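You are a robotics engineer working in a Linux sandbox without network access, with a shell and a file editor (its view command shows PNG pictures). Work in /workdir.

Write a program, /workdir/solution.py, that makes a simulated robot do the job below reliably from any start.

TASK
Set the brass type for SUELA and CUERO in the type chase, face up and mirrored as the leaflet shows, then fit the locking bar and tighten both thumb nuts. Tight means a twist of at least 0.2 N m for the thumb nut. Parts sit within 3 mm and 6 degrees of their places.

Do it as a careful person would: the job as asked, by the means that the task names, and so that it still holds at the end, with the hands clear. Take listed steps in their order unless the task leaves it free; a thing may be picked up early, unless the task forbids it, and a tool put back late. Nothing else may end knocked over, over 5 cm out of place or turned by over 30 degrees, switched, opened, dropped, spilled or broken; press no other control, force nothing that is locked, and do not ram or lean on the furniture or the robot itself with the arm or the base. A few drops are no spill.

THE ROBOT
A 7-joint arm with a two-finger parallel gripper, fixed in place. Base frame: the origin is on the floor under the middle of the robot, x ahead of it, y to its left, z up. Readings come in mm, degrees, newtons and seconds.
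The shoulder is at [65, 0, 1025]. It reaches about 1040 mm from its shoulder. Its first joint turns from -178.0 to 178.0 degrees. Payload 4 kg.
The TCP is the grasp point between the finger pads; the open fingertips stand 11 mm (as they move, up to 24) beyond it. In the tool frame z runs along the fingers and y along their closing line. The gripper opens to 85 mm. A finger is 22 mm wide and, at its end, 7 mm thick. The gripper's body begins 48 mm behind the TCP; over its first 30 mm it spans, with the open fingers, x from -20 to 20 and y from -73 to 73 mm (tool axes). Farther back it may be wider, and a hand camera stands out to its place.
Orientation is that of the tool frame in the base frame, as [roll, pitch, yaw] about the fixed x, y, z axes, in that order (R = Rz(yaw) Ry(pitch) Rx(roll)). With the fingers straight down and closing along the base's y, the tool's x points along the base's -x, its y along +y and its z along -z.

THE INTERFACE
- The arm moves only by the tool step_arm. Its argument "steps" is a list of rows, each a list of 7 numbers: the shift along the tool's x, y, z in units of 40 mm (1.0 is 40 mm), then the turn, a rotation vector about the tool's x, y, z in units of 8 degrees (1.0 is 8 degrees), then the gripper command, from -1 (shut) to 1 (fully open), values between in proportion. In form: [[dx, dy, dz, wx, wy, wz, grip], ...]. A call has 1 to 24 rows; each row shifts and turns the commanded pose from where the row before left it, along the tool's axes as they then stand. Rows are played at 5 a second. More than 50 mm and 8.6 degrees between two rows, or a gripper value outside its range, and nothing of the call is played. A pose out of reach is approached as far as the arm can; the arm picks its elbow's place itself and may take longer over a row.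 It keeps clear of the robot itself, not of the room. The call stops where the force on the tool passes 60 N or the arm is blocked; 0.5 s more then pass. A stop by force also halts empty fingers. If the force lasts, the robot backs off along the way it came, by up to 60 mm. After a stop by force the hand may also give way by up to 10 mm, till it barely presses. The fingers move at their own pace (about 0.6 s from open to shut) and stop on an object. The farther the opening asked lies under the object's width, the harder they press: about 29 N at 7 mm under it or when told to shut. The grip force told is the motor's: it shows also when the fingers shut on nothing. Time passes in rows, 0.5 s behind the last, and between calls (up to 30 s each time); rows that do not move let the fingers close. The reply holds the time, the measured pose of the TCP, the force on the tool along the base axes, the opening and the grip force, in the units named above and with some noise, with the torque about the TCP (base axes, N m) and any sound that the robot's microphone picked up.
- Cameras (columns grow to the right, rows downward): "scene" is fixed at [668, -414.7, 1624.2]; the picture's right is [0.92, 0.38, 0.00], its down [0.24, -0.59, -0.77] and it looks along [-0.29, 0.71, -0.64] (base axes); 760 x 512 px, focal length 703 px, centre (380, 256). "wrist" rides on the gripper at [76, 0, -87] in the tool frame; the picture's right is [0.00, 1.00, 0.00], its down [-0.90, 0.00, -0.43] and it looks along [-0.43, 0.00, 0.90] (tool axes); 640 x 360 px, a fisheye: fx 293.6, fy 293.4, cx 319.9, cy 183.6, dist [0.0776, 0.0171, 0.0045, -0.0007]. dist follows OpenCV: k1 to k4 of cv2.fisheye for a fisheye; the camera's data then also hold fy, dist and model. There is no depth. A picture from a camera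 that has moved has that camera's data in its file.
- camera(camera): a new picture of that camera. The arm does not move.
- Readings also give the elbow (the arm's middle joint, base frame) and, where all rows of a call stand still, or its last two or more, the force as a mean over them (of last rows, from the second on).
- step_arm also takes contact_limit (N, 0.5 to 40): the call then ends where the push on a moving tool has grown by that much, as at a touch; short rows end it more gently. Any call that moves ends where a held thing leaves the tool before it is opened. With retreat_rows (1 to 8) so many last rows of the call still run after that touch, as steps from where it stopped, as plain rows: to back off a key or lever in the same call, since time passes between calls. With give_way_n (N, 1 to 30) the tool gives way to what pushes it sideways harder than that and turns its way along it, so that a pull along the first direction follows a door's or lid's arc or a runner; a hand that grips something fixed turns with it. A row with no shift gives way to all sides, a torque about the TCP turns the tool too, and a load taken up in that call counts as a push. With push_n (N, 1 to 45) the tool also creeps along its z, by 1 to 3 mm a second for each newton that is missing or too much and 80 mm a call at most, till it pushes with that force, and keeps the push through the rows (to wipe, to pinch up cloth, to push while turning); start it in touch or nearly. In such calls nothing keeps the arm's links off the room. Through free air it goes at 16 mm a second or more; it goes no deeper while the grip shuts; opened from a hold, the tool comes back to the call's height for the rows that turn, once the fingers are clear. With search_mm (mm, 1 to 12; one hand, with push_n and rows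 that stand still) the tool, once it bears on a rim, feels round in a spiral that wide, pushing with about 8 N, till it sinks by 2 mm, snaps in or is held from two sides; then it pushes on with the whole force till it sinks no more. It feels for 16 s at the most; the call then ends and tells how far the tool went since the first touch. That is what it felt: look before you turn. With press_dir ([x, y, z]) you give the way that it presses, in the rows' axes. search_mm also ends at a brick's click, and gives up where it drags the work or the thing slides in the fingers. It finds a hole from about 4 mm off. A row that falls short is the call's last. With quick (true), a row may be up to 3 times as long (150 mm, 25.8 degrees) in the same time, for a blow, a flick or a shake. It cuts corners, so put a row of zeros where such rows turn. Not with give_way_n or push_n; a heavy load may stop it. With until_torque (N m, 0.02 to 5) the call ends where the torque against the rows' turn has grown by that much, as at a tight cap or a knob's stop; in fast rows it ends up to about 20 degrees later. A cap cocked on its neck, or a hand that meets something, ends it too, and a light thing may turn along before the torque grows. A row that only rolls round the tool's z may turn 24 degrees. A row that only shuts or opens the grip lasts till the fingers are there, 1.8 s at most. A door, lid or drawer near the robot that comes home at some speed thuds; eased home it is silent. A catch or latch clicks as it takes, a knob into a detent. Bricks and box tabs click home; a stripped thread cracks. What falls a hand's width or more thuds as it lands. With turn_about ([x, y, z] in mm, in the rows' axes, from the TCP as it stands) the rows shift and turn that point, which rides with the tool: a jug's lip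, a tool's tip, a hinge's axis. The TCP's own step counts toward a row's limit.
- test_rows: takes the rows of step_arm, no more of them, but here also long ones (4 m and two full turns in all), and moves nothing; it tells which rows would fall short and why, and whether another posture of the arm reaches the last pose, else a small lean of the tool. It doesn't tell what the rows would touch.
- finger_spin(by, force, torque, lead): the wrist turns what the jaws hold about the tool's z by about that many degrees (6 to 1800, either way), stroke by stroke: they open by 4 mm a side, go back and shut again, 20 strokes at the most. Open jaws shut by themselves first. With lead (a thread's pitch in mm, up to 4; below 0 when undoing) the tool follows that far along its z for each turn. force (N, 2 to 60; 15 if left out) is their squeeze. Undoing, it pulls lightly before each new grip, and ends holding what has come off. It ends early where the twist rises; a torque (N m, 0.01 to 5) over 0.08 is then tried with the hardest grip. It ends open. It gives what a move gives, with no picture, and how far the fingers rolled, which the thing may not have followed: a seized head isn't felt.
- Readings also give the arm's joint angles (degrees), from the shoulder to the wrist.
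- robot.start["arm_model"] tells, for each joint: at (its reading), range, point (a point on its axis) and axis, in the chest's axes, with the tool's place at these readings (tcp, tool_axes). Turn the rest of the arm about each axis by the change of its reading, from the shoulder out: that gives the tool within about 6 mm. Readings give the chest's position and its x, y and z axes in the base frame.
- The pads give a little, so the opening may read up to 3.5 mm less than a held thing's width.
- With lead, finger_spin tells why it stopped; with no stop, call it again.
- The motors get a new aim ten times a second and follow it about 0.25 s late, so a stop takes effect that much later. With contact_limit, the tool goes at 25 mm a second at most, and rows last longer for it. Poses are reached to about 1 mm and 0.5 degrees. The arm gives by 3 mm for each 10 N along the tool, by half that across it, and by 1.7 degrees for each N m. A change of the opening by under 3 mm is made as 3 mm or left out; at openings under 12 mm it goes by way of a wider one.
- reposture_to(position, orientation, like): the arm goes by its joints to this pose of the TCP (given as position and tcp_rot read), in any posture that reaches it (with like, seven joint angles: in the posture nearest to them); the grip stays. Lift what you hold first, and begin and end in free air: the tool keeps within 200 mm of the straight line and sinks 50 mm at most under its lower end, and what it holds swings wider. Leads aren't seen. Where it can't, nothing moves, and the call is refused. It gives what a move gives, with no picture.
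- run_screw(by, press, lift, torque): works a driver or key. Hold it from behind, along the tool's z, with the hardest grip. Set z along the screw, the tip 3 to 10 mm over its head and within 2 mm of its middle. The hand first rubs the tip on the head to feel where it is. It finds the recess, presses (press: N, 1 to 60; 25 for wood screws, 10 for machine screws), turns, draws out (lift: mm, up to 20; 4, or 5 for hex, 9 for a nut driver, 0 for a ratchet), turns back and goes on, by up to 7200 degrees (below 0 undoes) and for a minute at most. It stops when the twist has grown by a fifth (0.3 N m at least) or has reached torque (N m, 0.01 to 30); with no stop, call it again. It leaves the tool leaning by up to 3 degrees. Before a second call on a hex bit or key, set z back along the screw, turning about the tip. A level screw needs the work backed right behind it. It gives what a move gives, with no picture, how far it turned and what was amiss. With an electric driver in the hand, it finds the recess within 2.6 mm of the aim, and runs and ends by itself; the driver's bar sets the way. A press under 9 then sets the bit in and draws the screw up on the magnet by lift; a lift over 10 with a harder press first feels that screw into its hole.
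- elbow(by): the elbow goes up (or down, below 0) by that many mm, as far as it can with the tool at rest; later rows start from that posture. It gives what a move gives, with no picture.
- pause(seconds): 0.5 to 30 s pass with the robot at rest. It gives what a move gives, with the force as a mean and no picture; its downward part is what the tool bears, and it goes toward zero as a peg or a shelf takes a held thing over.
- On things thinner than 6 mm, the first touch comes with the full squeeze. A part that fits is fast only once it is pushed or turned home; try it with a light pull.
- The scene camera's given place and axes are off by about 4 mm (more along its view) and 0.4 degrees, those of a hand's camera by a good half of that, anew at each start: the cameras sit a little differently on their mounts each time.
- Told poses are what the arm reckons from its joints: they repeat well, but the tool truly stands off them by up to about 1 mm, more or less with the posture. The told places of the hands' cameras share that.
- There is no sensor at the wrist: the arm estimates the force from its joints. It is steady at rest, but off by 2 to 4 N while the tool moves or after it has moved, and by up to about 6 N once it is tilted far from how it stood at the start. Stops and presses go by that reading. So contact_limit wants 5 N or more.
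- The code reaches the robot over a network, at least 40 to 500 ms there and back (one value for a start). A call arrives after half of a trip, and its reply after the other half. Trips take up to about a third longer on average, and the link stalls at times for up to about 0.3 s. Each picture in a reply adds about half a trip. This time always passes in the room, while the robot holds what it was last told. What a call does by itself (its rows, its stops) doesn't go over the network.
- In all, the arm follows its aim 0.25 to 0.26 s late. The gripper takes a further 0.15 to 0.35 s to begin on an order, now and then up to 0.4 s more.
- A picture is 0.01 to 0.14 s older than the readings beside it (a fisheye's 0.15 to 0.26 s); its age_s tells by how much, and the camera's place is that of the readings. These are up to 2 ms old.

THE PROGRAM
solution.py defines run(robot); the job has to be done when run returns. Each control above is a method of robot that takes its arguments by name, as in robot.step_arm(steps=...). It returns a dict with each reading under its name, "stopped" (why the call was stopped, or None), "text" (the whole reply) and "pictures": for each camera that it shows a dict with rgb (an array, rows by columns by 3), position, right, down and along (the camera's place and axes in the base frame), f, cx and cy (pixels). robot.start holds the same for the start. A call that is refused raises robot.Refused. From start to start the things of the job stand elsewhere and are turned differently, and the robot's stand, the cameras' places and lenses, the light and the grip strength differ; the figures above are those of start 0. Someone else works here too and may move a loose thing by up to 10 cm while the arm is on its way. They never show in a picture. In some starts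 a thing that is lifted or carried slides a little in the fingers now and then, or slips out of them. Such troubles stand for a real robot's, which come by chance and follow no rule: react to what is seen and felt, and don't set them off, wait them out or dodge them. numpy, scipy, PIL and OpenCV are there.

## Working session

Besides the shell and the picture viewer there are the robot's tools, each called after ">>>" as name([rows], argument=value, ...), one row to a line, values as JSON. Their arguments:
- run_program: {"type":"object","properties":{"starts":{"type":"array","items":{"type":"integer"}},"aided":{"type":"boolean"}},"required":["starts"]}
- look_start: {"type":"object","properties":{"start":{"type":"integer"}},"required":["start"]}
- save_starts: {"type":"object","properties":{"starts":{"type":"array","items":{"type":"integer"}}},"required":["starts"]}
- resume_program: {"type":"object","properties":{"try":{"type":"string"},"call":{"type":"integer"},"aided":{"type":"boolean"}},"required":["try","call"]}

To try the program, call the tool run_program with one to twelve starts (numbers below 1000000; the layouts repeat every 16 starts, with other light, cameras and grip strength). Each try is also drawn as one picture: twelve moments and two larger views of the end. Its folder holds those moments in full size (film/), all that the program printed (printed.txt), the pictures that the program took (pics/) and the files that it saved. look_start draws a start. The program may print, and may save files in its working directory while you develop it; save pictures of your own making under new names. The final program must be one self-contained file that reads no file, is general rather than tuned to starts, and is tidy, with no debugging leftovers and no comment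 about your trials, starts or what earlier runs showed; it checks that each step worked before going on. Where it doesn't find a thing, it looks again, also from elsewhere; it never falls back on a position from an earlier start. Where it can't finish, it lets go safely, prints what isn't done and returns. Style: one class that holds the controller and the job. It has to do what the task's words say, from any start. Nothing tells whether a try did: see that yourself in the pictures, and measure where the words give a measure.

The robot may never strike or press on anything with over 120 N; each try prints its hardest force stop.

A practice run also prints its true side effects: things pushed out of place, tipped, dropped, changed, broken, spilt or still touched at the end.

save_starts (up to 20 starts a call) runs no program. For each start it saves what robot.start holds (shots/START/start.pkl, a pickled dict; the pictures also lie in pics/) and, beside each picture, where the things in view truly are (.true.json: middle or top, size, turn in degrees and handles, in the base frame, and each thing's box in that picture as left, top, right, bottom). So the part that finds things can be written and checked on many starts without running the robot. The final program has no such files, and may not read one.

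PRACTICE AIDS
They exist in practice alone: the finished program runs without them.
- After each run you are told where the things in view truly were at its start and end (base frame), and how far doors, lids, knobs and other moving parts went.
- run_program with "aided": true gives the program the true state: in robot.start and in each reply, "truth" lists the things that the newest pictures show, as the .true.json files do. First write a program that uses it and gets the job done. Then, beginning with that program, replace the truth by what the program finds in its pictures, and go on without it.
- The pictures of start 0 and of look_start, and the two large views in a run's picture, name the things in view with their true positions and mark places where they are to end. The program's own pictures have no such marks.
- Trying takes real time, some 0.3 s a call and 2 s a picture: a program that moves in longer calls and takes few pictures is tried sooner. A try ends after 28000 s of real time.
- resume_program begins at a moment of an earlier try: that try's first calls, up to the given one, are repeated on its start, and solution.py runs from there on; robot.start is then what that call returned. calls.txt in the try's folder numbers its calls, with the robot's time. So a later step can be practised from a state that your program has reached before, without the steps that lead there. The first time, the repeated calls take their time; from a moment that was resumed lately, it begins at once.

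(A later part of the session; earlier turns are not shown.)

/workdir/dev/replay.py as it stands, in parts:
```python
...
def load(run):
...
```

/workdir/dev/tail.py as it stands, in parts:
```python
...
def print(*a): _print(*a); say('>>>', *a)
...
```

```bash
cd /workdir; cat >> dev/replay.py <<'E'
def light(run):
    out=[]
    with open(glob.glob(f'/workdir/runs/{run}*')[0]+'/calls.pkl','rb') as f:
        while True:
            try: out.append(pickle.load(f))
            except EOFError: return out
def pic(calls,i):
    v=list(calls[i][2]['pictures'].values())[0]['rgb']; return v if v.ndim==3 else cv2.imdecode(v,1)
def show(calls,a,b):
    for i in range(a,b):
        n,k,r=calls[i]; print(i,r.get('t'),n,{a:(b if a!='steps' else len(b)) for a,b in k.items() if a not in('position','orientation','like')},r.get('position'),r.get('tcp_rot'),'F',r.get('force'),'M',r.get('wrist_torque'),r.get('opening'),r.get('finger_force'),(r.get('stopped') or '')[:70])
E
cat > /tmp/a.py <<'E'
import sys; sys.path.insert(0,'/workdir/dev')
from replay import *
c=light('021_start12'); show(c,438,468); print(c[461][2]['text'][-400:]); print(c[458][2]['text'][-300:])
for i in range(430,484):
    t=[(x['name'],x['centre'],x['yaw']) for x in c[i][2].get('truth') or [] if 'chase' in x['name'] or 'nut' in x['name']]
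    if t: print(i,t)
c=light('021_start13'); show(c,755,768)
E
python /tmp/a.py; ls runs/021_start12/film
```

```text
438 735.3 step_arm {'steps': 10, 'contact_limit': 6} [448.9, 420.7, 801.6] [179.8, -0.1, -44.7] F [0.2, 0.4, -0.9] M [-0.12, 0.05, 0.06] 25.2 25.4 stopped in row 10: the force on the tool changed by as much as was ask
439 736.6 step_arm {'steps': 1} [448.9, 420.7, 801.6] [179.8, -0.1, -44.7] F [0.1, 0.5, -1.1] M [-0.14, 0.05, 0.06] 31.6 0.0 
440 737.8 step_arm {'steps': 3} [448.4, 420.7, 832.0] [179.8, -0.1, -44.7] F [0.2, -0.3, -1.7] M [0.09, 0.03, -0.08] 31.6 0.0 
441 739.0 step_arm {'steps': 1} [448.6, 420.7, 831.8] [179.8, -0.1, -44.7] F [0.3, -0.3, -1.7] M [0.07, 0.03, -0.09] 38.3 0.2 
442 740.0 step_arm {'steps': 1} [423.6, 445.8, 831.9] [-179.9, 0.3, -44.8] F [1.8, 0.1, -2.1] M [-0.06, 0.26, -0.09] 38.3 0.1 
443 741.1 pause {'seconds': 0.5} [423.3, 445.6, 832.2] [-179.9, 0.2, -44.9] F [1.6, 0.5, -2.4] M [-0.15, 0.22, -0.09] 38.3 0.2 
444 None camera {'camera': 'wrist'} None None F None M None None None 
445 742.2 step_arm {'steps': 1} [447.9, 420.6, 831.8] [-179.9, 0.1, -44.9] F [1.8, -0.6, -1.0] M [-0.05, 0.28, 0.04] 38.3 0.2 
446 743.0 step_arm {'steps': 1} [448.7, 419.9, 820.1] [-180.0, 0.0, -45.0] F [1.2, -0.1, -0.7] M [0.07, 0.12, 0.06] 38.3 0.1 
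447 745.2 step_arm {'steps': 8, 'contact_limit': 12} [448.7, 420.7, 798.6] [-179.9, 0.0, -45.0] F [0.6, 0.4, -1.4] M [0.06, 0.05, 0.17] 38.3 0.0 
448 746.4 step_arm {'steps': 1} [448.7, 420.7, 798.6] [-179.9, 0.0, -45.0] F [0.7, 0.5, -1.2] M [0.06, 0.06, 0.17] 25.2 26.2 
449 807.7 finger_spin {'by': 1800, 'lead': 1.0, 'torque': 0.3} [448.7, 421.0, 796.7] [179.9, -0.3, -145.0] F [1.2, 0.4, -1.6] M [-0.09, 0.0, -0.03] 38.0 0.1 
450 808.5 step_arm {'steps': 1, 'contact_limit': 12} [448.4, 420.7, 799.1] [-179.9, 0.2, -145.0] F [1.5, -0.3, -1.9] M [0.0, -0.01, -0.1] 38.0 0.1 
451 809.7 step_arm {'steps': 1} [448.4, 420.7, 798.0] [-179.9, 0.2, -145.0] F [1.2, 0.5, -1.7] M [-0.09, -0.09, -0.05] 25.2 26.0 
452 881.7 finger_spin {'by': 1800, 'lead': 1.0, 'torque': 0.3} [448.8, 420.7, 795.9] [179.5, 0.3, -144.7] F [0.2, -0.4, -0.5] M [0.27, -0.04, -0.14] 38.3 0.1 
453 882.5 step_arm {'steps': 1, 'contact_limit': 12} [448.9, 420.9, 797.8] [180.0, 0.1, -144.7] F [0.7, -0.5, -0.2] M [0.32, 0.06, -0.34] 38.3 0.0 
454 884.0 step_arm {'steps': 1} [448.9, 421.0, 797.9] [180.0, 0.2, -144.7] F [0.7, -0.4, 0.2] M [0.32, 0.1, -0.33] 25.2 25.5 
455 965.0 finger_spin {'by': 1800, 'lead': 1.0, 'torque': 0.3} [448.7, 420.7, 797.3] [180.0, 0.7, 59.8] F [0.3, 0.1, -2.0] M [0.07, 0.03, -0.12] 38.3 0.1 
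456 965.8 step_arm {'steps': 1, 'contact_limit': 12} [448.4, 420.6, 798.2] [-179.9, 0.0, 59.8] F [1.1, 0.9, -1.2] M [-0.03, 0.06, -0.23] 38.3 0.0 
457 967.2 step_arm {'steps': 1} [448.5, 420.6, 798.3] [-180.0, 0.0, 59.8] F [0.9, 0.9, -1.0] M [-0.11, -0.02, -0.12] 25.2 25.7 
458 1027.3 finger_spin {'by': 1800, 'lead': 1.0, 'torque': 0.3} [448.4, 420.6, 798.2] [-179.9, 0.5, -173.9] F [0.0, -0.1, -2.1] M [0.12, 0.05, 0.0] 38.9 0.1 
459 1028.1 step_arm {'steps': 1, 'contact_limit': 12} [448.6, 420.5, 798.1] [-179.8, 0.0, -173.9] F [-0.2, -0.3, -1.9] M [0.21, 0.02, 0.02] 38.9 0.0 
460 1029.3 step_arm {'steps': 1} [448.5, 420.6, 798.3] [-179.8, 0.0, -173.9] F [-0.1, -0.3, -1.6] M [0.23, 0.03, 0.01] 25.5 26.0 
461 1046.9 finger_spin {'by': 1800, 'lead': 1.0, 'torque': 0.3} [450.2, 421.9, 801.5] [-178.5, -0.4, 5.4] F [1.3, -0.3, -0.7] M [0.04, 0.24, -0.03] 0.0 20.9 the grip shut on nothing
462 1048.4 step_arm {'steps': 2, 'contact_limit': 12} [448.9, 421.1, 798.0] [-179.9, -0.2, 5.4] F [0.8, 0.1, -0.5] M [-0.04, 0.18, -0.09] 38.0 0.0 
463 1049.6 step_arm {'steps': 1} [448.9, 421.1, 798.0] [-179.9, -0.2, 5.4] F [0.7, 0.2, -0.5] M [-0.05, 0.18, -0.07] 0.0 20.9 
464 1050.8 step_arm {'steps': 1} [448.9, 421.1, 798.0] [-179.9, -0.2, 5.4] F [0.8, 0.1, -0.6] M [-0.06, 0.19, -0.07] 38.0 0.0 
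465 1052.2 step_arm {'steps': 3} [448.9, 420.9, 831.6] [-179.9, -0.2, 5.4] F [1.3, -0.8, -1.7] M [0.11, 0.19, -0.25] 38.0 0.0 
466 1053.6 step_arm {'steps': 3} [448.0, 420.3, 928.7] [-179.9, 0.1, 5.3] F [1.1, 0.5, -2.5] M [0.14, 0.09, -0.25] 38.0 0.0 
467 1058.9 reposture_to {} [448.1, 420.2, 929.1] [-179.9, -0.2, -52.7] F [0.1, -1.3, -0.9] M [0.18, -0.03, -0.1] 38.0 0.1 
rot: [-178.5, -0.4, 5.4]
force: [1.3, -0.3, -0.7]
mean force: [1.28, -0.26, -0.67]
wrist_torque: [0.04, 0.24, -0.03]
opening: 0.0
finger_force: 20.9
joint angles: [79.4, 68.3, 74.2, 79.8, -67.0, 79.0, 0.8]
elbow: [142.0, 384.8, 1173.8]
chest position: [-0.1, 0.0, 1024.8]
chest axes: [[1.0, 0.0, 0.0], [0.0, 1.0, 0.0], [0.0, 0.0, 1.0]]
fingers rolled: 0.0
strokes: 0
stopped: the grip shut on nothing
-0.03, -2.12]
wrist_torque: [0.12, 0.05, 0.0]
opening: 38.9
finger_force: 0.1
joint angles: [81.5, 83.5, 97.8, 79.3, -85.0, 98.3, -175.3]
elbow: [134.1, 411.9, 1066.0]
chest position: [-0.1, 0.0, 1024.8]
chest axes: [[1.0, 0.0, 0.0], [0.0, 1.0, 0.0], [0.0, 0.0, 1.0]]
fingers rolled: 381.0
strokes: 7
430 [('thumb nut', [647.0, 356.0, 748.0], -110.0)]
431 [('thumb nut', [647.0, 356.0, 811.0], -110.0)]
432 [('thumb nut', [424.0, 445.0, 811.0], -95.0), ('type chase', [362.0, 447.0, 760.0], -45.0)]
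433 [('thumb nut', [424.0, 445.0, 800.0], -95.0), ('type chase', [362.0, 447.0, 760.0], -45.0)]
434 [('thumb nut', [424.0, 445.0, 800.0], -95.0), ('type chase', [362.0, 447.0, 760.0], -45.0)]
435 [('thumb nut', [424.0, 445.0, 800.0], -95.0), ('type chase', [362.0, 447.0, 760.0], -45.0)]
436 [('thumb nut', [448.0, 420.0, 800.0], -95.0), ('type chase', [362.0, 447.0, 760.0], -45.0)]
437 [('thumb nut', [449.0, 420.0, 790.0], -95.0), ('type chase', [362.0, 447.0, 760.0], -45.0)]
438 [('thumb nut', [449.0, 421.0, 781.0], -93.0), ('type chase', [362.0, 447.0, 760.0], -45.0)]
439 [('thumb nut', [449.0, 421.0, 781.0], -93.0), ('type chase', [362.0, 447.0, 760.0], -45.0)]
440 [('thumb nut', [449.0, 421.0, 781.0], -93.0), ('type chase', [362.0, 447.0, 760.0], -45.0)]
441 [('thumb nut', [449.0, 421.0, 781.0], -93.0), ('type chase', [362.0, 447.0, 760.0], -45.0)]
442 [('thumb nut', [449.0, 421.0, 781.0], -93.0), ('type chase', [362.0, 447.0, 760.0], -45.0)]
443 [('thumb nut', [449.0, 421.0, 781.0], -93.0), ('type chase', [362.0, 447.0, 760.0], -45.0)]
444 [('thumb nut', [449.0, 421.0, 781.0], -93.0), ('type chase', [362.0, 447.0, 760.0], -45.0)]
445 [('thumb nut', [449.0, 421.0, 781.0], -93.0), ('type chase', [362.0, 447.0, 760.0], -45.0)]
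446 [('thumb nut', [449.0, 421.0, 781.0], -93.0), ('type chase', [362.0, 447.0, 760.0], -45.0)]
447 [('thumb nut', [449.0, 421.0, 781.0], -93.0), ('type chase', [362.0, 447.0, 760.0], -45.0)]
448 [('thumb nut', [449.0, 421.0, 781.0], -93.0), ('type chase', [362.0, 447.0, 760.0], -45.0)]
449 [('thumb nut', [449.0, 421.0, 779.0], 169.0), ('type chase', [362.0, 447.0, 760.0], -45.0)]
450 [('thumb nut', [449.0, 421.0, 779.0], 169.0), ('type chase', [362.0, 447.0, 760.0], -45.0)]
451 [('thumb nut', [449.0, 421.0, 779.0], 169.0), ('type chase', [362.0, 447.0, 760.0], -45.0)]
452 [('thumb nut', [449.0, 421.0, 777.0], -10.0), ('type chase', [362.0, 447.0, 760.0], -45.0)]
453 [('thumb nut', [449.0, 421.0, 777.0], -10.0), ('type chase', [362.0, 447.0, 760.0], -45.0)]
454 [('thumb nut', [449.0, 421.0, 777.0], -10.0), ('type chase', [362.0, 447.0, 760.0], -45.0)]
455 [('thumb nut', [449.0, 421.0, 775.0], -106.0), ('type chase', [362.0, 447.0, 760.0], -45.0)]
456 [('thumb nut', [449.0, 421.0, 775.0], -106.0), ('type chase', [362.0, 447.0, 760.0], -45.0)]
457 [('thumb nut', [449.0, 421.0, 775.0], -106.0), ('type chase', [362.0, 447.0, 760.0], -45.0)]
458 [('thumb nut', [449.0, 421.0, 775.0], -108.0), ('type chase', [362.0, 447.0, 760.0], -45.0)]
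459 [('thumb nut', [449.0, 421.0, 775.0], -108.0), ('type chase', [362.0, 447.0, 760.0], -45.0)]
460 [('thumb nut', [449.0, 421.0, 775.0], -108.0), ('type chase', [362.0, 447.0, 760.0], -45.0)]
461 [('thumb nut', [476.0, 426.0, 775.0], -95.0), ('type chase', [385.0, 432.0, 760.0], -32.0)]
462 [('thumb nut', [476.0, 426.0, 775.0], -95.0), ('type chase', [385.0, 432.0, 760.0], -32.0)]
463 [('thumb nut', [476.0, 426.0, 775.0], -95.0), ('type chase', [385.0, 432.0, 760.0], -32.0)]
464 [('thumb nut', [476.0, 426.0, 775.0], -95.0), ('type chase', [385.0, 432.0, 760.0], -32.0)]
465 [('thumb nut', [476.0, 426.0, 775.0], -95.0), ('type chase', [385.0, 432.0, 760.0], -32.0)]
466 [('thumb nut', [476.0, 426.0, 775.0], -95.0), ('type chase', [385.0, 432.0, 760.0], -32.0)]
467 [('thumb nut', [476.0, 426.0, 775.0], -95.0), ('type chase', [385.0, 432.0, 760.0], -32.0)]
468 [('thumb nut', [476.0, 426.0, 775.0], -95.0), ('type chase', [385.0, 432.0, 760.0], -32.0)]
469 [('thumb nut', [476.0, 426.0, 775.0], -95.0), ('type chase', [385.0, 432.0, 760.0], -32.0)]
470 [('thumb nut', [286.0, 705.0, 747.0], -102.0), ('thumb nut', [476.0, 426.0, 775.0], -95.0), ('type chase', [385.0, 432.0, 760.0], -32.0)]
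471 [('thumb nut', [286.0, 705.0, 747.0], -102.0), ('thumb nut', [476.0, 426.0, 775.0], -95.0), ('type chase', [385.0, 432.0, 760.0], -32.0)]
472 [('thumb nut', [286.0, 705.0, 747.0], -102.0), ('thumb nut', [476.0, 426.0, 775.0], -95.0), ('type chase', [385.0, 432.0, 760.0], -32.0)]
473 [('thumb nut', [286.0, 705.0, 747.0], -102.0), ('thumb nut', [476.0, 426.0, 775.0], -95.0), ('type chase', [385.0, 432.0, 760.0], -32.0)]
474 [('thumb nut', [286.0, 705.0, 747.0], -102.0), ('thumb nut', [476.0, 426.0, 775.0], -95.0), ('type chase', [385.0, 432.0, 760.0], -32.0)]
475 [('thumb nut', [286.0, 705.0, 747.0], -102.0), ('thumb nut', [476.0, 426.0, 775.0], -95.0), ('type chase', [385.0, 432.0, 760.0], -32.0)]
476 [('thumb nut', [286.0, 705.0, 747.0], -102.0), ('thumb nut', [476.0, 426.0, 775.0], -95.0), ('type chase', [385.0, 432.0, 760.0], -32.0)]
477 [('thumb nut', [286.0, 705.0, 747.0], -102.0), ('thumb nut', [476.0, 426.0, 775.0], -95.0), ('type chase', [385.0, 432.0, 760.0], -32.0)]
478 [('thumb nut', [286.0, 705.0, 747.0], -102.0), ('thumb nut', [476.0, 426.0, 775.0], -95.0), ('type chase', [385.0, 432.0, 760.0], -32.0)]
479 [('thumb nut', [286.0, 705.0, 747.0], -102.0), ('thumb nut', [476.0, 426.0, 775.0], -95.0), ('type chase', [385.0, 432.0, 760.0], -32.0)]
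480 [('thumb nut', [286.0, 705.0, 747.0], -102.0), ('thumb nut', [476.0, 426.0, 775.0], -95.0), ('type chase', [385.0, 432.0, 760.0], -32.0)]
481 [('thumb nut', [286.0, 705.0, 747.0], -102.0), ('thumb nut', [476.0, 426.0, 775.0], -95.0), ('type chase', [385.0, 432.0, 760.0], -32.0)]
482 [('thumb nut', [286.0, 705.0, 747.0], -102.0), ('thumb nut', [476.0, 426.0, 775.0], -95.0), ('type chase', [385.0, 432.0, 760.0], -32.0)]
483 [('thumb nut', [476.0, 426.0, 775.0], -95.0), ('type chase', [385.0, 432.0, 760.0], -32.0)]
755 1499.9 step_arm {'steps': 1, 'contact_limit': 12} [484.8, 244.3, 798.1] [179.9, 0.0, -89.7] F [-0.7, 0.2, -0.2] M [-0.16, -0.1, 0.14] 38.2 0.0 
756 1501.1 step_arm {'steps': 1} [485.0, 244.3, 798.1] [179.9, 0.0, -89.7] F [0.0, -0.1, -1.0] M [-0.17, -0.05, 0.16] 25.4 25.8 
757 1579.3 finger_spin {'by': 1800, 'lead': 1.0, 'torque': 0.3} [484.8, 243.8, 798.5] [-179.8, 0.3, -91.3] F [-0.1, -0.1, -0.3] M [-0.28, 0.09, 0.13] 38.2 0.0 
758 1580.1 step_arm {'steps': 1, 'contact_limit': 12} [485.1, 244.0, 798.4] [179.9, -0.3, -91.3] F [-0.2, 0.3, -0.8] M [-0.24, 0.02, 0.11] 38.2 0.1 
759 1581.5 step_arm {'steps': 1} [485.0, 244.2, 798.4] [179.8, -0.4, -91.3] F [-3.6, 0.1, 0.9] M [-0.2, -0.08, 0.02] 25.4 25.8 
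760 1614.3 finger_spin {'by': 1800, 'lead': 1.0, 'torque': 0.3} [484.6, 243.8, 798.7] [179.7, 0.0, -6.9] F [-0.2, -0.6, -0.1] M [0.08, -0.1, 0.15] 38.2 0.1 the twist at the wrist rose to the torque asked for
761 1615.0 step_arm {'steps': 1, 'contact_limit': 12} [485.6, 244.1, 798.8] [179.8, 0.0, -7.0] F [-0.3, -0.5, -1.5] M [0.03, -0.07, 0.04] 38.2 0.1 
762 1616.2 step_arm {'steps': 1} [485.5, 243.7, 798.8] [179.7, 0.0, -6.9] F [-1.3, -1.2, -0.4] M [-0.11, -0.09, 0.01] 25.7 26.2 
763 1695.0 finger_spin {'by': 1800, 'lead': 1.0, 'torque': 0.3} [484.9, 243.6, 799.5] [179.6, 0.1, 48.2] F [2.0, -0.3, 1.2] M [-0.24, 0.3, 0.31] 38.6 0.1 
764 1695.8 step_arm {'steps': 1, 'contact_limit': 12} [484.5, 243.6, 798.5] [-179.7, 0.3, 48.2] F [0.1, 0.1, 0.1] M [-0.16, 0.05, 0.23] 38.6 0.1 
765 1696.9 step_arm {'steps': 1} [484.7, 243.5, 798.5] [-179.8, 0.3, 48.3] F [0.0, -0.1, 0.5] M [-0.13, 0.01, 0.35] 25.7 25.9 
766 1728.1 finger_spin {'by': 1800, 'lead': 1.0, 'torque': 0.3} [484.4, 243.7, 798.2] [-179.9, 0.7, -39.5] F [0.6, 0.5, 2.1] M [-0.13, 0.04, 0.05] 38.2 0.0 the twist at the wrist rose to the torque asked for
767 1728.9 step_arm {'steps': 1, 'contact_limit': 12} [485.5, 244.4, 798.1] [-179.7, 0.0, -39.5] F [0.2, 0.2, 1.2] M [-0.21, 0.07, 0.11] 38.2 0.0 
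00_0s.png
01_49s.png
02_89s.png
03_144s.png
04_235s.png
05_329s.png
06_503s.png
07_639s.png
08_882s.png
09_1144s.png
10_1340s.png
11_1592s.png
```

```bash
cd /workdir; cat > /tmp/a.py <<'E'
import sys; sys.path.insert(0,'/workdir/dev')
from replay import *
for run in ('021_start12','021_start5','020_start2','021_start13'):
    c=light(run); print(run)
    for i,(n,k,r) in enumerate(c):
        if n=='finger_spin':
            t=min((x for x in r['truth'] if 'nut' in x['name']),key=lambda x:np.linalg.norm(np.subtract(x['centre'],r['position'])))
            if i<790: print(i,np.round(c[i-1][2]['joint angles']),np.round(r['joint angles']),r.get('fingers rolled'),r.get('strokes'),bool(r['stopped']),t['centre'][2],t['yaw'],c[i-1][2]['finger_force'])
print(t)
E
python /tmp/a.py
cat > solution.py <<'E'
import numpy as np
def run(robot):
    def nut(r): return min((x for x in r['truth'] if 'nut' in x['name']), key=lambda x: np.linalg.norm(np.subtract(x['centre'], r['position'])))
    def go(rows, tag, **k):
        r = robot.step_arm(steps=rows, **k); t = nut(r)
        if tag: print(tag, 'yaw', r['tcp_rot'][2], 'Mz', r['wrist_torque'][2], 'F', r['force'], 'nut', t['yaw'], t['centre'][2], 'J', np.round(r['joint angles'])[[2, 6]], r['finger_force'], (r['stopped'] or '')[:60])
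        return r
    o = 36 / 42.5 - 1
    go([[0, 0, -.9, 0, 0, 0, o]], '')
    r = robot.reposture_to(position=[448.6, 420.7, 832], orientation=[180, 0, 47.6 + 110], like=[47, 30, 0, 90, 0, 60, 110])
    go([[0, 0, (832 - 798.5) / 40, 0, 0, 0, o]], 'down')
    for stroke in range(6):
        go([[0, 0, 0, 0, 0, 0, -1]], '')
        r = go([[0, 0, 0, 0, 0, 3, -1]] * 9, 'fast', until_torque=.1)
        if r['stopped']: break
        go([[0, 0, 0, 0, 0, 0, o]] + [[0, 0, 0, 0, 0, -3, o]] * 9, 'back')
    go([[0, 0, 0, 0, 0, 0, o]] + [[0, 0, 0, 0, 0, -3, o]] * 3, 'back')
    for k in range(4): go([[0, 0, 0, 0, 0, .25, o]] * 2, 'free')
    go([[0, 0, 0, 0, 0, 0, -1]], 'grip')
    for k in range(14): go([[0, 0, 0, 0, 0, .25, -1]] * 2, 'slow')
    go([[0, 0, 0, 0, 0, 0, o]], 'open')
    for k in range(3): go([[0, 0, 0, 0, 0, .25, o]] * 2, 'free')
E
```

```text
021_start12
449 [ 52.  50.   9.  78.  -8.  53. -86.] [  66.   54.   37.   78.  -34.   60. -168.] 820.0 6 False 779.0 169.0 26.2
452 [  66.   54.   37.   78.  -34.   59. -168.] [  66.   54.   37.   79.  -35.   59. -167.] 900.0 6 False 777.0 -10.0 26.0
455 [  66.   54.   38.   78.  -35.   59. -168.] [ 41.  51. -13.  76.  12.  55.   4.] 667.0 8 False 775.0 -106.0 25.5
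458 [ 40.  51. -13.  77.  12.  54.   4.] [  82.   84.   98.   79.  -85.   98. -175.] 381.0 7 False 775.0 -108.0 25.7
461 [  81.   83.   98.   79.  -85.   99. -176.] [ 79.  68.  74.  80. -67.  79.   1.] 0.0 0 True 775.0 -95.0 26.0
021_start5
421 [ 35.  47. -20.  89.  20.  48.  72.] [  73.   51.   44.   90.  -40.   56. -171.] 1010.0 6 False 779.0 -48.0 29.6
424 [  73.   51.   46.   90.  -42.   57. -169.] [  72.   50.   43.   91.  -40.   54. -171.] 900.0 6 False 776.0 131.0 29.5
427 [  73.   51.   44.   90.  -41.   56. -170.] [ 49.  45.   3.  89.  -3.  47. -42.] 245.0 4 True 775.0 -132.0 29.8
430 [ 49.  44.   3.  89.  -3.  46. -42.] [ 60.  45.  20.  90. -20.  48. -96.] 229.0 6 True 775.0 -134.0 29.8
466 [  65.   48.    1.   82.   -2.   50. -108.] [  84.   51.   36.   84.  -34.   56. -174.] 810.0 6 False 779.0 150.0 30.2
469 [  85.   52.   38.   83.  -36.   58. -173.] [  84.   52.   36.   84.  -33.   56. -165.] 890.0 6 False 777.0 -21.0 30.3
472 [  84.   52.   36.   83.  -33.   57. -165.] [ 67.  48.   4.  82.  -5.  50. -64.] 450.0 5 True 775.0 -137.0 29.4
475 [ 67.  48.   5.  82.  -5.  51. -64.] [ 67.  48.   5.  82.  -4.  51. -66.] 1.0 2 True 775.0 -137.0 29.5
020_start2
430 [ 48.  50.  11.  78. -10.  54. -80.] [  61.   54.   37.   78.  -35.   60. -163.] 820.0 6 False 779.0 109.0 24.4
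433 [  61.   54.   37.   78.  -34.   60. -163.] [  62.   54.   38.   78.  -35.   59. -163.] 900.0 6 False 777.0 -71.0 24.7
436 [  62.   54.   38.   78.  -35.   60. -163.] [ 44.  50.   4.  77.  -4.  54. -46.] 450.0 6 True 775.0 -167.0 24.2
439 [ 45.  50.   4.  77.  -4.  54. -47.] [ 52.  50.  19.  78. -19.  55. -98.] 390.0 8 True 775.0 -169.0 24.5
477 [  59.   52.    3.   73.   -3.   56. -101.] [  73.   54.   30.   75.  -29.   59. -164.] 800.0 5 False 779.0 -79.0 24.9
480 [  73.   54.   30.   73.  -28.   60. -164.] [  74.   54.   33.   75.  -31.   59. -163.] 900.0 6 False 777.0 100.0 25.1
483 [  74.   54.   33.   74.  -31.   60. -163.] [  66.   52.   16.   74.  -16.   56. -102.] 506.0 6 False 775.0 -12.0 24.8
486 [  66.   52.   17.   73.  -16.   57. -103.] [ 60.  51.   3.  74.  -3.  55. -58.] 291.0 5 True 775.0 -14.0 25.0
489 [ 60.  52.   3.  73.  -3.  55. -59.] [  88.   67.   69.   75.  -62.   77. -175.] 550.0 7 False 775.0 -17.0 25.3
492 [  88.   67.   69.   75.  -62.   77. -176.] [ 65.  52.  14.  73. -13.  57. -27.] 353.0 5 True 775.0 -18.0 24.7
495 [ 65.  52.  14.  73. -13.  57. -27.] [  76.   55.   35.   74.  -32.   61. -163.] 870.0 6 False 775.0 -20.0 25.1
498 [  75.   55.   35.   74.  -32.   61. -163.] [ 54.  52.  -8.  73.   8.  56. -14.] 2.0 2 True 775.0 -20.0 24.9
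501 [ 54.  52.  -9.  73.   8.  55. -14.] [ 44.  56. -29.  72.  29.  59.  61.] 368.0 8 True 775.0 -22.0 25.0
021_start13
748 [ 28.  42.  -3.  96.   3.  42. -77.] [  57.   48.   45.   98.  -42.   52. -169.] 850.0 6 False 779.0 79.0 26.4
751 [  58.   49.   47.   98.  -44.   53. -168.] [  58.   49.   47.   98.  -44.   53. -168.] 720.0 5 False 777.0 79.0 25.2
754 [  58.   49.   48.   97.  -43.   54. -169.] [ 46.  43.  26.  97. -25.  46. -98.] 694.0 6 False 775.0 -165.0 25.5
757 [ 46.  43.  26.  97. -25.  46. -98.] [ 46.  43.  26.  98. -25.  45. -99.] 699.0 8 False 775.0 -168.0 25.8
760 [  46.   43.   26.   97.  -25.   46. -100.] [ 32.  41.   4.  96.  -3.  43. -34.] 90.0 4 True 775.0 -168.0 25.8
763 [ 32.  42.   4.  96.  -3.  43. -34.] [ 23.  42. -11.  96.  11.  43.   9.] 484.0 10 False 775.0 -170.0 26.2
766 [ 22.  42. -12.  96.  11.  44.   9.] [ 37.  42.  12.  96. -13.  43. -58.] 265.0 4 True 775.0 -171.0 25.9
769 [ 38.  42.  12.  97. -12.  43. -59.] [ 42.  42.  20.  98. -20.  44. -81.] 389.0 9 False 775.0 -172.0 25.1
772 [ 43.  42.  21.  97. -19.  44. -81.] [ 37.  42.  12.  96. -11.  44. -56.] 477.0 8 False 775.0 -174.0 26.0
775 [ 37.  42.  11.  97. -11.  43. -56.] [ 33.  41.   6.  96.  -6.  43. -39.] 153.0 5 True 775.0 -174.0 25.7
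778 [ 33.  41.   6.  96.  -6.  42. -39.] [  49.   44.   31.   98.  -30.   47. -115.] 229.0 7 True 775.0 -175.0 26.0
{'name': 'thumb nut', 'centre': [373.0, 358.0, 775.0], 'size': [26.0, 26.0, 15.0], 'yaw': -180.0, 'tilt': 0, 'foot_top_z': [768.0, 783.0]}
```

>>> resume_program(try="021_start12", call=453, aided=true)

```text
start 12: the program ran to its end; ended at 931 s after 29 calls; force stops 0; side effects: none; picture: runs/022_start12/film.png
truly, at the start (base frame, mm): letter s type middle [442.0, 310.0, 752.0], turned -123.0 degrees; letter u type middle [293.0, 567.0, 752.0], turned -52.0 degrees; letter e type middle [363.0, 264.0, 752.0], turned -75.0 degrees; letter l type middle [324.0, 650.0, 752.0], turned -22.0 degrees; letter a type middle [244.0, 530.0, 752.0], turned -173.0 degrees; letter c type middle [163.0, 477.0, 752.0], turned -63.0 degrees; letter u type middle [502.0, 392.0, 752.0], turned -179.0 degrees; letter e type middle [178.0, 600.0, 752.0], turned 41.0 degrees; letter r type middle [709.0, 325.0, 752.0], turned -48.0 degrees; letter o type middle [130.0, 553.0, 752.0], turned -110.0 degrees; locking bar middle [536.0, 448.0, 744.0], turned -46.0 degrees; thumb nut middle [286.0, 705.0, 747.0], turned -102.0 degrees; thumb nut middle [647.0, 356.0, 747.0], turned -111.0 degrees; type chase middle [362.0, 447.0, 760.0], turned -45.0 degrees; letter m type middle [276.0, 615.0, 752.0], turned -51.0 degrees; letter t type middle [488.0, 233.0, 752.0], turned -35.0 degrees
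truly, at the end (base frame, mm): letter s type middle [429.0, 467.0, 764.0], turned 135.0 degrees; letter u type middle [418.0, 479.0, 764.0], turned -45.0 degrees; letter e type middle [407.0, 490.0, 764.0], turned -45.0 degrees; letter l type middle [397.0, 500.0, 764.0], turned -45.0 degrees; letter a type middle [384.0, 513.0, 764.0], turned -45.0 degrees; letter c type middle [403.0, 440.0, 764.0], turned -45.0 degrees; letter u type middle [391.0, 452.0, 764.0], turned -45.0 degrees; letter e type middle [380.0, 463.0, 764.0], turned -45.0 degrees; letter r type middle [369.0, 474.0, 764.0], turned -45.0 degrees; letter o type middle [357.0, 486.0, 764.0], turned 135.0 degrees; locking bar middle [393.0, 477.0, 763.0], turned -45.0 degrees; thumb nut middle [286.0, 705.0, 747.0], turned -102.0 degrees; thumb nut middle [449.0, 421.0, 776.0], turned 168.0 degrees; type chase middle [362.0, 447.0, 760.0], turned -45.0 degrees; letter t type middle [488.0, 233.0, 752.0], turned -35.0 degrees; leaflet middle [539.0, 665.0, 873.0], turned -45.0 degrees
down yaw 157.4 Mz -0.09 F [0.1, -0.1, -1.7] nut -10.0 777.0 J [  3. 112.] 0.1 
fast yaw 30.3 Mz -0.03 F [0.6, -0.6, -1.4] nut -136.0 776.0 J [38.  8.] 26.0 stopped in row 6: the torque grew by the amount asked; the c
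back yaw 102.5 Mz 0.01 F [0.3, 0.6, -0.7] nut -136.0 776.0 J [-12.  47.] 0.0 
free yaw 98.5 Mz -0.12 F [0.0, -1.0, -2.1] nut -136.0 776.0 J [-11.  44.] 0.1 
free yaw 94.5 Mz -0.01 F [0.7, 0.3, 0.4] nut -136.0 776.0 J [-10.  40.] 0.0 
free yaw 90.4 Mz -0.08 F [0.2, 0.1, -0.6] nut -136.0 776.0 J [-9. 37.] 0.1 
free yaw 86.4 Mz -0.16 F [1.3, 1.7, -1.3] nut -136.0 776.0 J [-8. 34.] 0.0 
grip yaw 86.4 Mz -0.16 F [1.3, 2.2, -1.3] nut -136.0 776.0 J [-8. 34.] 25.5 
slow yaw 82.7 Mz -0.08 F [0.6, -0.3, -0.8] nut -140.0 776.0 J [-7. 31.] 26.1 
slow yaw 78.6 Mz 0.01 F [-0.1, 0.5, -0.9] nut -144.0 776.0 J [-6. 27.] 25.5 
slow yaw 74.7 Mz 0.05 F [1.5, 0.4, -1.3] nut -148.0 776.0 J [-5. 24.] 25.9 
slow yaw 70.3 Mz -0.09 F [0.7, 0.0, -1.3] nut -152.0 776.0 J [-4. 20.] 25.9 
slow yaw 66.4 Mz -0.12 F [0.9, -0.2, -0.2] nut -156.0 776.0 J [-3. 17.] 25.9 
slow yaw 62.6 Mz -0.1 F [0.6, 0.5, -1.5] nut -160.0 776.0 J [-2. 14.] 25.2 
slow yaw 58.7 Mz 0.04 F [0.8, -0.8, 0.2] nut -164.0 776.0 J [-1. 11.] 26.0 
slow yaw 54.2 Mz 0.01 F [1.6, 0.2, 0.1] nut -168.0 776.0 J [-0.  7.] 25.6 
slow yaw 50.6 Mz -0.07 F [0.2, -0.4, -1.0] nut -172.0 776.0 J [1. 4.] 25.7 
slow yaw 46.6 Mz -0.06 F [-0.2, -0.3, -1.4] nut -176.0 776.0 J [2. 1.] 25.4 
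slow yaw 42.6 Mz 0.01 F [0.8, 0.2, -2.4] nut 180.0 776.0 J [ 3. -3.] 25.6 
slow yaw 38.5 Mz 0.0 F [0.4, 0.3, -0.7] nut 176.0 776.0 J [ 4. -6.] 25.8 
slow yaw 34.4 Mz -0.02 F [0.3, 0.9, -0.5] nut 172.0 776.0 J [ 5. -9.] 26.0 
slow yaw 30.5 Mz -0.01 F [0.4, -0.4, -0.7] nut 168.0 776.0 J [  6. -12.] 25.9 
open yaw 30.5 Mz -0.02 F [0.9, -0.5, -0.9] nut 168.0 776.0 J [  6. -12.] 0.0 
free yaw 26.4 Mz 0.06 F [-0.5, -0.2, -1.2] nut 168.0 776.0 J [  7. -16.] 0.0 
free yaw 22.6 Mz -0.03 F [1.1, -0.4, -1.4] nut 168.0 776.0 J [  8. -19.] 0.0 
free yaw 18.3 Mz -0.01 F [1.0, -0.2, -1.6] nut 168.0 776.0 J [  9. -23.] 0.0
```

```bash
cd /workdir; cat > solution.py <<'E'
import numpy as np
def run(robot):
    def nut(r): return min((x for x in r['truth'] if 'nut' in x['name']), key=lambda x: np.linalg.norm(np.subtract(x['centre'], r['position'])))
    def go(rows, tag, **k):
        r = robot.step_arm(steps=rows, **k); t = nut(r)
        if tag: print(tag, 'yaw', r['tcp_rot'][2], 'Mz', r['wrist_torque'][2], 'nut', t['yaw'], t['centre'][2], (r['stopped'] or '')[:60])
        return r
    o = 36 / 42.5 - 1
    go([[0, 0, -.9, 0, 0, 0, o]], '')
    r = robot.reposture_to(position=[448.6, 420.7, 832], orientation=[180, 0, 47.6 + 110], like=[47, 30, 0, 90, 0, 60, 110])
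    go([[0, 0, (832 - 798.5) / 40, 0, 0, 0, o]], 'down')
    for stroke in range(2):
        go([[0, 0, 0, 0, 0, 0, -1]], '')
        r = go([[0, 0, 0, 0, 0, 3, -1]] * 9, 'fast')
        go([[0, 0, 0, 0, 0, 0, o]] + [[0, 0, 0, 0, 0, -3, o]] * 9, 'back')
    def series(tag, g, n, step=.25):
        rs = [go([[0, 0, 0, 0, 0, step, g]], '') for k in range(n)]
        m = [r['wrist_torque'][2] for r in rs]
        print(tag, 'mean %.3f sd %.3f' % (np.mean(m), np.std(m)), m, [int(nut(r)['yaw']) for r in rs])
    series('free', o, 16)
    go([[0, 0, 0, 0, 0, 0, -1]], 'grip')
    series('to seat', -1, 24)
    series('slip', -1, 16)
    series('rest', -1, 8, 0)
    go([[0, 0, 0, 0, 0, 0, o]], 'open')
    series('rest open', o, 8, 0)
    series('free', o, 16)
    for dz in (1.5, -3):
        go([[0, 0, dz / 40, 0, 0, 0, o]] + [[0, 0, 0, 0, 0, -3, o]] * 3, '')
        series('free', o, 10)
        go([[0, 0, 0, 0, 0, 0, -1]], 'grip')
        series('slip dz %s' % dz, -1, 16)
        go([[0, 0, 0, 0, 0, 0, o]], '')
E
```

```text
(no output)
```

>>> resume_program(try="021_start12", call=453, aided=true)

```text
start 12: the program ran to its end; ended at 1047 s after 157 calls; force stops 0; side effects: none; picture: runs/023_start12/film.png
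truly, at the start (base frame, mm): letter s type middle [442.0, 310.0, 752.0], turned -123.0 degrees; letter u type middle [293.0, 567.0, 752.0], turned -52.0 degrees; letter e type middle [363.0, 264.0, 752.0], turned -75.0 degrees; letter l type middle [324.0, 650.0, 752.0], turned -22.0 degrees; letter a type middle [244.0, 530.0, 752.0], turned -173.0 degrees; letter c type middle [163.0, 477.0, 752.0], turned -63.0 degrees; letter u type middle [502.0, 392.0, 752.0], turned -179.0 degrees; letter e type middle [178.0, 600.0, 752.0], turned 41.0 degrees; letter r type middle [709.0, 325.0, 752.0], turned -48.0 degrees; letter o type middle [130.0, 553.0, 752.0], turned -110.0 degrees; locking bar middle [536.0, 448.0, 744.0], turned -46.0 degrees; thumb nut middle [286.0, 705.0, 747.0], turned -102.0 degrees; thumb nut middle [647.0, 356.0, 747.0], turned -111.0 degrees; type chase middle [362.0, 447.0, 760.0], turned -45.0 degrees; letter m type middle [276.0, 615.0, 752.0], turned -51.0 degrees; letter t type middle [488.0, 233.0, 752.0], turned -35.0 degrees
truly, at the end (base frame, mm): letter s type middle [429.0, 467.0, 764.0], turned 135.0 degrees; letter u type middle [418.0, 479.0, 764.0], turned -45.0 degrees; letter e type middle [407.0, 490.0, 764.0], turned -45.0 degrees; letter l type middle [397.0, 500.0, 764.0], turned -45.0 degrees; letter a type middle [385.0, 513.0, 764.0], turned -45.0 degrees; letter c type middle [403.0, 440.0, 764.0], turned -45.0 degrees; letter u type middle [391.0, 452.0, 764.0], turned -45.0 degrees; letter e type middle [380.0, 463.0, 764.0], turned -45.0 degrees; letter r type middle [369.0, 474.0, 764.0], turned -45.0 degrees; letter o type middle [357.0, 486.0, 764.0], turned 135.0 degrees; locking bar middle [393.0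, 477.0, 763.0], turned -45.0 degrees; thumb nut middle [449.0, 421.0, 775.0], turned -106.0 degrees; type chase middle [362.0, 447.0, 760.0], turned -45.0 degrees; letter t type middle [488.0, 233.0, 752.0], turned -35.0 degrees; leaflet middle [539.0, 665.0, 873.0], turned -45.0 degrees; letter m type middle [276.0, 615.0, 752.0], turned -51.0 degrees
down yaw 157.4 Mz -0.09 nut -10.0 777.0 
fast yaw -58.5 Mz -0.01 nut 136.0 776.0 
back yaw 157.5 Mz -0.18 nut 136.0 776.0 
fast yaw -58.5 Mz 0.09 nut -74.0 776.0 
back yaw 157.8 Mz -0.05 nut -74.0 776.0 
free mean 0.022 sd 0.026 [0.0, 0.0, -0.02, -0.01, 0.04, 0.07, 0.0, 0.02, 0.03, 0.02, 0.04, 0.04, 0.06, 0.05, 0.03, -0.01] [-74, -74, -74, -74, -74, -74, -74, -74, -74, -74, -74, -74, -74, -74, -74, -74]
grip yaw 125.5 Mz 0.03 nut -74.0 776.0 
to seat mean 0.078 sd 0.093 [-0.02, 0.04, 0.04, 0.04, -0.01, -0.03, -0.03, -0.02, -0.04, -0.03, -0.01, 0.05, 0.02, 0.11, 0.13, 0.23, 0.16, 0.25, 0.16, 0.16, 0.17, 0.24, 0.15, 0.11] [-75, -77, -78, -80, -82, -84, -86, -87, -89, -90, -92, -93, -95, -96, -98, -99, -100, -102, -103, -103, -103, -104, -104, -104]
slip mean 0.079 sd 0.066 [0.04, 0.08, 0.09, 0.02, 0.0, 0.0, 0.02, 0.07, 0.13, 0.13, 0.21, 0.2, 0.16, 0.04, 0.02, 0.05] [-104, -104, -104, -104, -104, -104, -104, -104, -104, -104, -104, -104, -104, -104, -105, -105]
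rest mean -0.059 sd 0.072 [-0.09, -0.08, 0.06, 0.01, -0.03, -0.04, -0.19, -0.11] [-105, -105, -105, -105, -105, -105, -105, -105]
open yaw 45.7 Mz -0.13 nut -105.0 775.0 
rest open mean -0.130 sd 0.010 [-0.13, -0.13, -0.13, -0.12, -0.12, -0.15, -0.14, -0.12] [-105, -105, -105, -105, -105, -105, -105, -105]
free mean -0.040 sd 0.066 [-0.12, -0.13, -0.09, -0.11, -0.09, -0.1, -0.07, -0.08, -0.06, 0.03, 0.02, 0.03, 0.04, 0.08, 0.02, -0.01] [-105, -105, -105, -105, -105, -105, -105, -105, -105, -105, -105, -105, -105, -105, -105, -105]
free mean -0.152 sd 0.062 [-0.22, -0.23, -0.23, -0.13, -0.12, -0.16, -0.18, -0.06, -0.05, -0.14] [-105, -105, -105, -105, -105, -105, -105, -105, -105, -105]
grip yaw 65.6 Mz -0.29 nut -105.0 775.0 
slip dz 1.5 mean 0.043 sd 0.131 [-0.14, -0.1, 0.08, 0.17, 0.28, 0.12, 0.15, 0.09, 0.1, 0.1, 0.11, 0.07, 0.06, -0.02, -0.22, -0.16] [-105, -105, -105, -105, -105, -105, -105, -105, -105, -105, -105, -105, -105, -105, -105, -105]
free mean -0.067 sd 0.042 [-0.05, -0.01, -0.07, -0.06, -0.06, 0.01, -0.13, -0.12, -0.1, -0.08] [-105, -105, -105, -105, -105, -105, -105, -105, -105, -105]
grip yaw 85.7 Mz -0.02 nut -105.0 775.0 
slip dz -3 mean -0.003 sd 0.106 [0.17, 0.07, 0.04, 0.05, -0.03, -0.02, -0.07, -0.06, -0.05, -0.08, -0.18, -0.19, -0.01, 0.02, 0.07, 0.22] [-105, -106, -106, -106, -106, -106, -106, -106, -106, -106, -106, -106, -106, -106, -106, -106]
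```

```bash
cd /workdir; cat > solution.py <<'E'
import numpy as np
def run(robot):
    def nut(r): return min((x for x in r['truth'] if 'nut' in x['name']), key=lambda x: np.linalg.norm(np.subtract(x['centre'], r['position'])))
    def go(rows, **k): return robot.step_arm(steps=rows, **k)
    o = 36 / 42.5 - 1
    go([[0, 0, -.9, 0, 0, 0, o]])
    r = robot.reposture_to(position=[448.6, 420.7, 832], orientation=[180, 0, 47.6 + 110], like=[47, 30, 0, 90, 0, 60, 110])
    go([[0, 0, (832 - 798.5) / 40, 0, 0, 0, o]])
    for n in (9, 9, 3):
        go([[0, 0, 0, 0, 0, 0, -1]] + [[0, 0, 0, 0, 0, 3, -1]] * n)
        r = go([[0, 0, 0, 0, 0, 0, o]] + [[0, 0, 0, 0, 0, -3, o]] * n)
        print(nut(r)['yaw'])
    from scipy.spatial.transform import Rotation
    def home(r):
        R = Rotation.from_euler('xyz', r['tcp_rot'], degrees=True); G = Rotation.from_euler('xyz', [180, 0, 90], degrees=True)
        d = R.inv().apply(np.array([448.6, 420.7, 798.5]) - r['position']) / 40; w = (R.inv() * G).as_rotvec(degrees=True) / 8
        n = int(np.ceil(np.linalg.norm(w))) or 1
        return go([[0, 0, 0, 0, 0, 0, o]] + [[0, 0, 0, *(w / n), o]] * n + [[*((G.inv() * R).apply(d)), 0, 0, 0, o]])
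    for speed, n in ((.25, 4), (1, 3)):
      for g, taus in ((o, (.1, .15, .2)), (-1, (.15, .2, .25, .3, .35, .45))):
        for tau in taus:
            hits = []
            for k in range(6):
                r = home(r)
                if g < o: go([[0, 0, 0, 0, 0, 0, -1]])
                r = go([[0, 0, 0, 0, 0, speed, g]] * n, until_torque=tau); hits.append(int(bool(r['stopped'])))
            print(speed, 'grip' if g < o else 'free', tau, hits, nut(r)['yaw'], r['finger_force'])
E
```

```text
(no output)
```

>>> resume_program(try="021_start12", call=453, aided=true)

```text
start 12: the program ran to its end; ended at 1345 s after 297 calls; force stops 0; side effects: ty nut1 is still touched; picture: runs/024_start12/film.png
truly, at the start (base frame, mm): letter s type middle [442.0, 310.0, 752.0], turned -123.0 degrees; letter u type middle [293.0, 567.0, 752.0], turned -52.0 degrees; letter e type middle [363.0, 264.0, 752.0], turned -75.0 degrees; letter l type middle [324.0, 650.0, 752.0], turned -22.0 degrees; letter a type middle [244.0, 530.0, 752.0], turned -173.0 degrees; letter c type middle [163.0, 477.0, 752.0], turned -63.0 degrees; letter u type middle [502.0, 392.0, 752.0], turned -179.0 degrees; letter e type middle [178.0, 600.0, 752.0], turned 41.0 degrees; letter r type middle [709.0, 325.0, 752.0], turned -48.0 degrees; letter o type middle [130.0, 553.0, 752.0], turned -110.0 degrees; locking bar middle [536.0, 448.0, 744.0], turned -46.0 degrees; thumb nut middle [286.0, 705.0, 747.0], turned -102.0 degrees; thumb nut middle [647.0, 356.0, 747.0], turned -111.0 degrees; type chase middle [362.0, 447.0, 760.0], turned -45.0 degrees; letter m type middle [276.0, 615.0, 752.0], turned -51.0 degrees; letter t type middle [488.0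, 233.0, 752.0], turned -35.0 degrees
truly, at the end (base frame, mm): letter s type middle [429.0, 467.0, 764.0], turned 135.0 degrees; letter u type middle [418.0, 479.0, 764.0], turned -45.0 degrees; letter e type middle [407.0, 490.0, 764.0], turned -45.0 degrees; letter l type middle [397.0, 500.0, 764.0], turned -45.0 degrees; letter a type middle [385.0, 513.0, 764.0], turned -45.0 degrees; letter c type middle [403.0, 440.0, 764.0], turned -45.0 degrees; letter u type middle [391.0, 452.0, 764.0], turned -45.0 degrees; letter e type middle [380.0, 463.0, 764.0], turned -45.0 degrees; letter r type middle [370.0, 474.0, 764.0], turned -45.0 degrees; letter o type middle [357.0, 486.0, 764.0], turned 135.0 degrees; locking bar middle [393.0, 477.0, 763.0], turned -45.0 degrees; thumb nut middle [286.0, 705.0, 747.0], turned -102.0 degrees; thumb nut middle [449.0, 421.0, 775.0], turned -112.0 degrees; type chase middle [363.0, 447.0, 760.0], turned -45.0 degrees; letter t type middle [488.0, 233.0, 752.0], turned -35.0 degrees; leaflet middle [539.0, 665.0, 873.0], turned -45.0 degrees
136.0
-74.0
-105.0
0.25 free 0.1 [0, 0, 0, 0, 0, 0] -105.0 0.0
0.25 free 0.15 [0, 0, 0, 0, 0, 0] -105.0 0.0
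0.25 free 0.2 [0, 0, 0, 0, 0, 0] -105.0 0.1
0.25 grip 0.15 [1, 1, 1, 1, 1, 1] -105.0 25.7
0.25 grip 0.2 [1, 1, 1, 1, 1, 1] -105.0 25.8
0.25 grip 0.25 [1, 1, 0, 1, 1, 0] -106.0 25.9
0.25 grip 0.3 [0, 1, 0, 1, 1, 1] -108.0 25.9
0.25 grip 0.35 [0, 0, 0, 0, 0, 0] -109.0 26.0
0.25 grip 0.45 [0, 0, 0, 0, 0, 0] -110.0 25.4
1 free 0.1 [0, 0, 0, 0, 0, 0] -110.0 0.1
1 free 0.15 [1, 1, 0, 0, 0, 0] -110.0 0.1
1 free 0.2 [0, 0, 0, 0, 0, 0] -110.0 0.0
1 grip 0.15 [1, 1, 1, 1, 1, 1] -110.0 25.4
1 grip 0.2 [1, 1, 1, 1, 1, 1] -110.0 25.9
1 grip 0.25 [1, 1, 1, 1, 1, 0] -111.0 25.9
1 grip 0.3 [0, 1, 0, 1, 1, 0] -111.0 25.8
1 grip 0.35 [0, 1, 0, 0, 0, 0] -111.0 26.0
1 grip 0.45 [0, 0, 0, 0, 0, 0] -112.0 25.7
```

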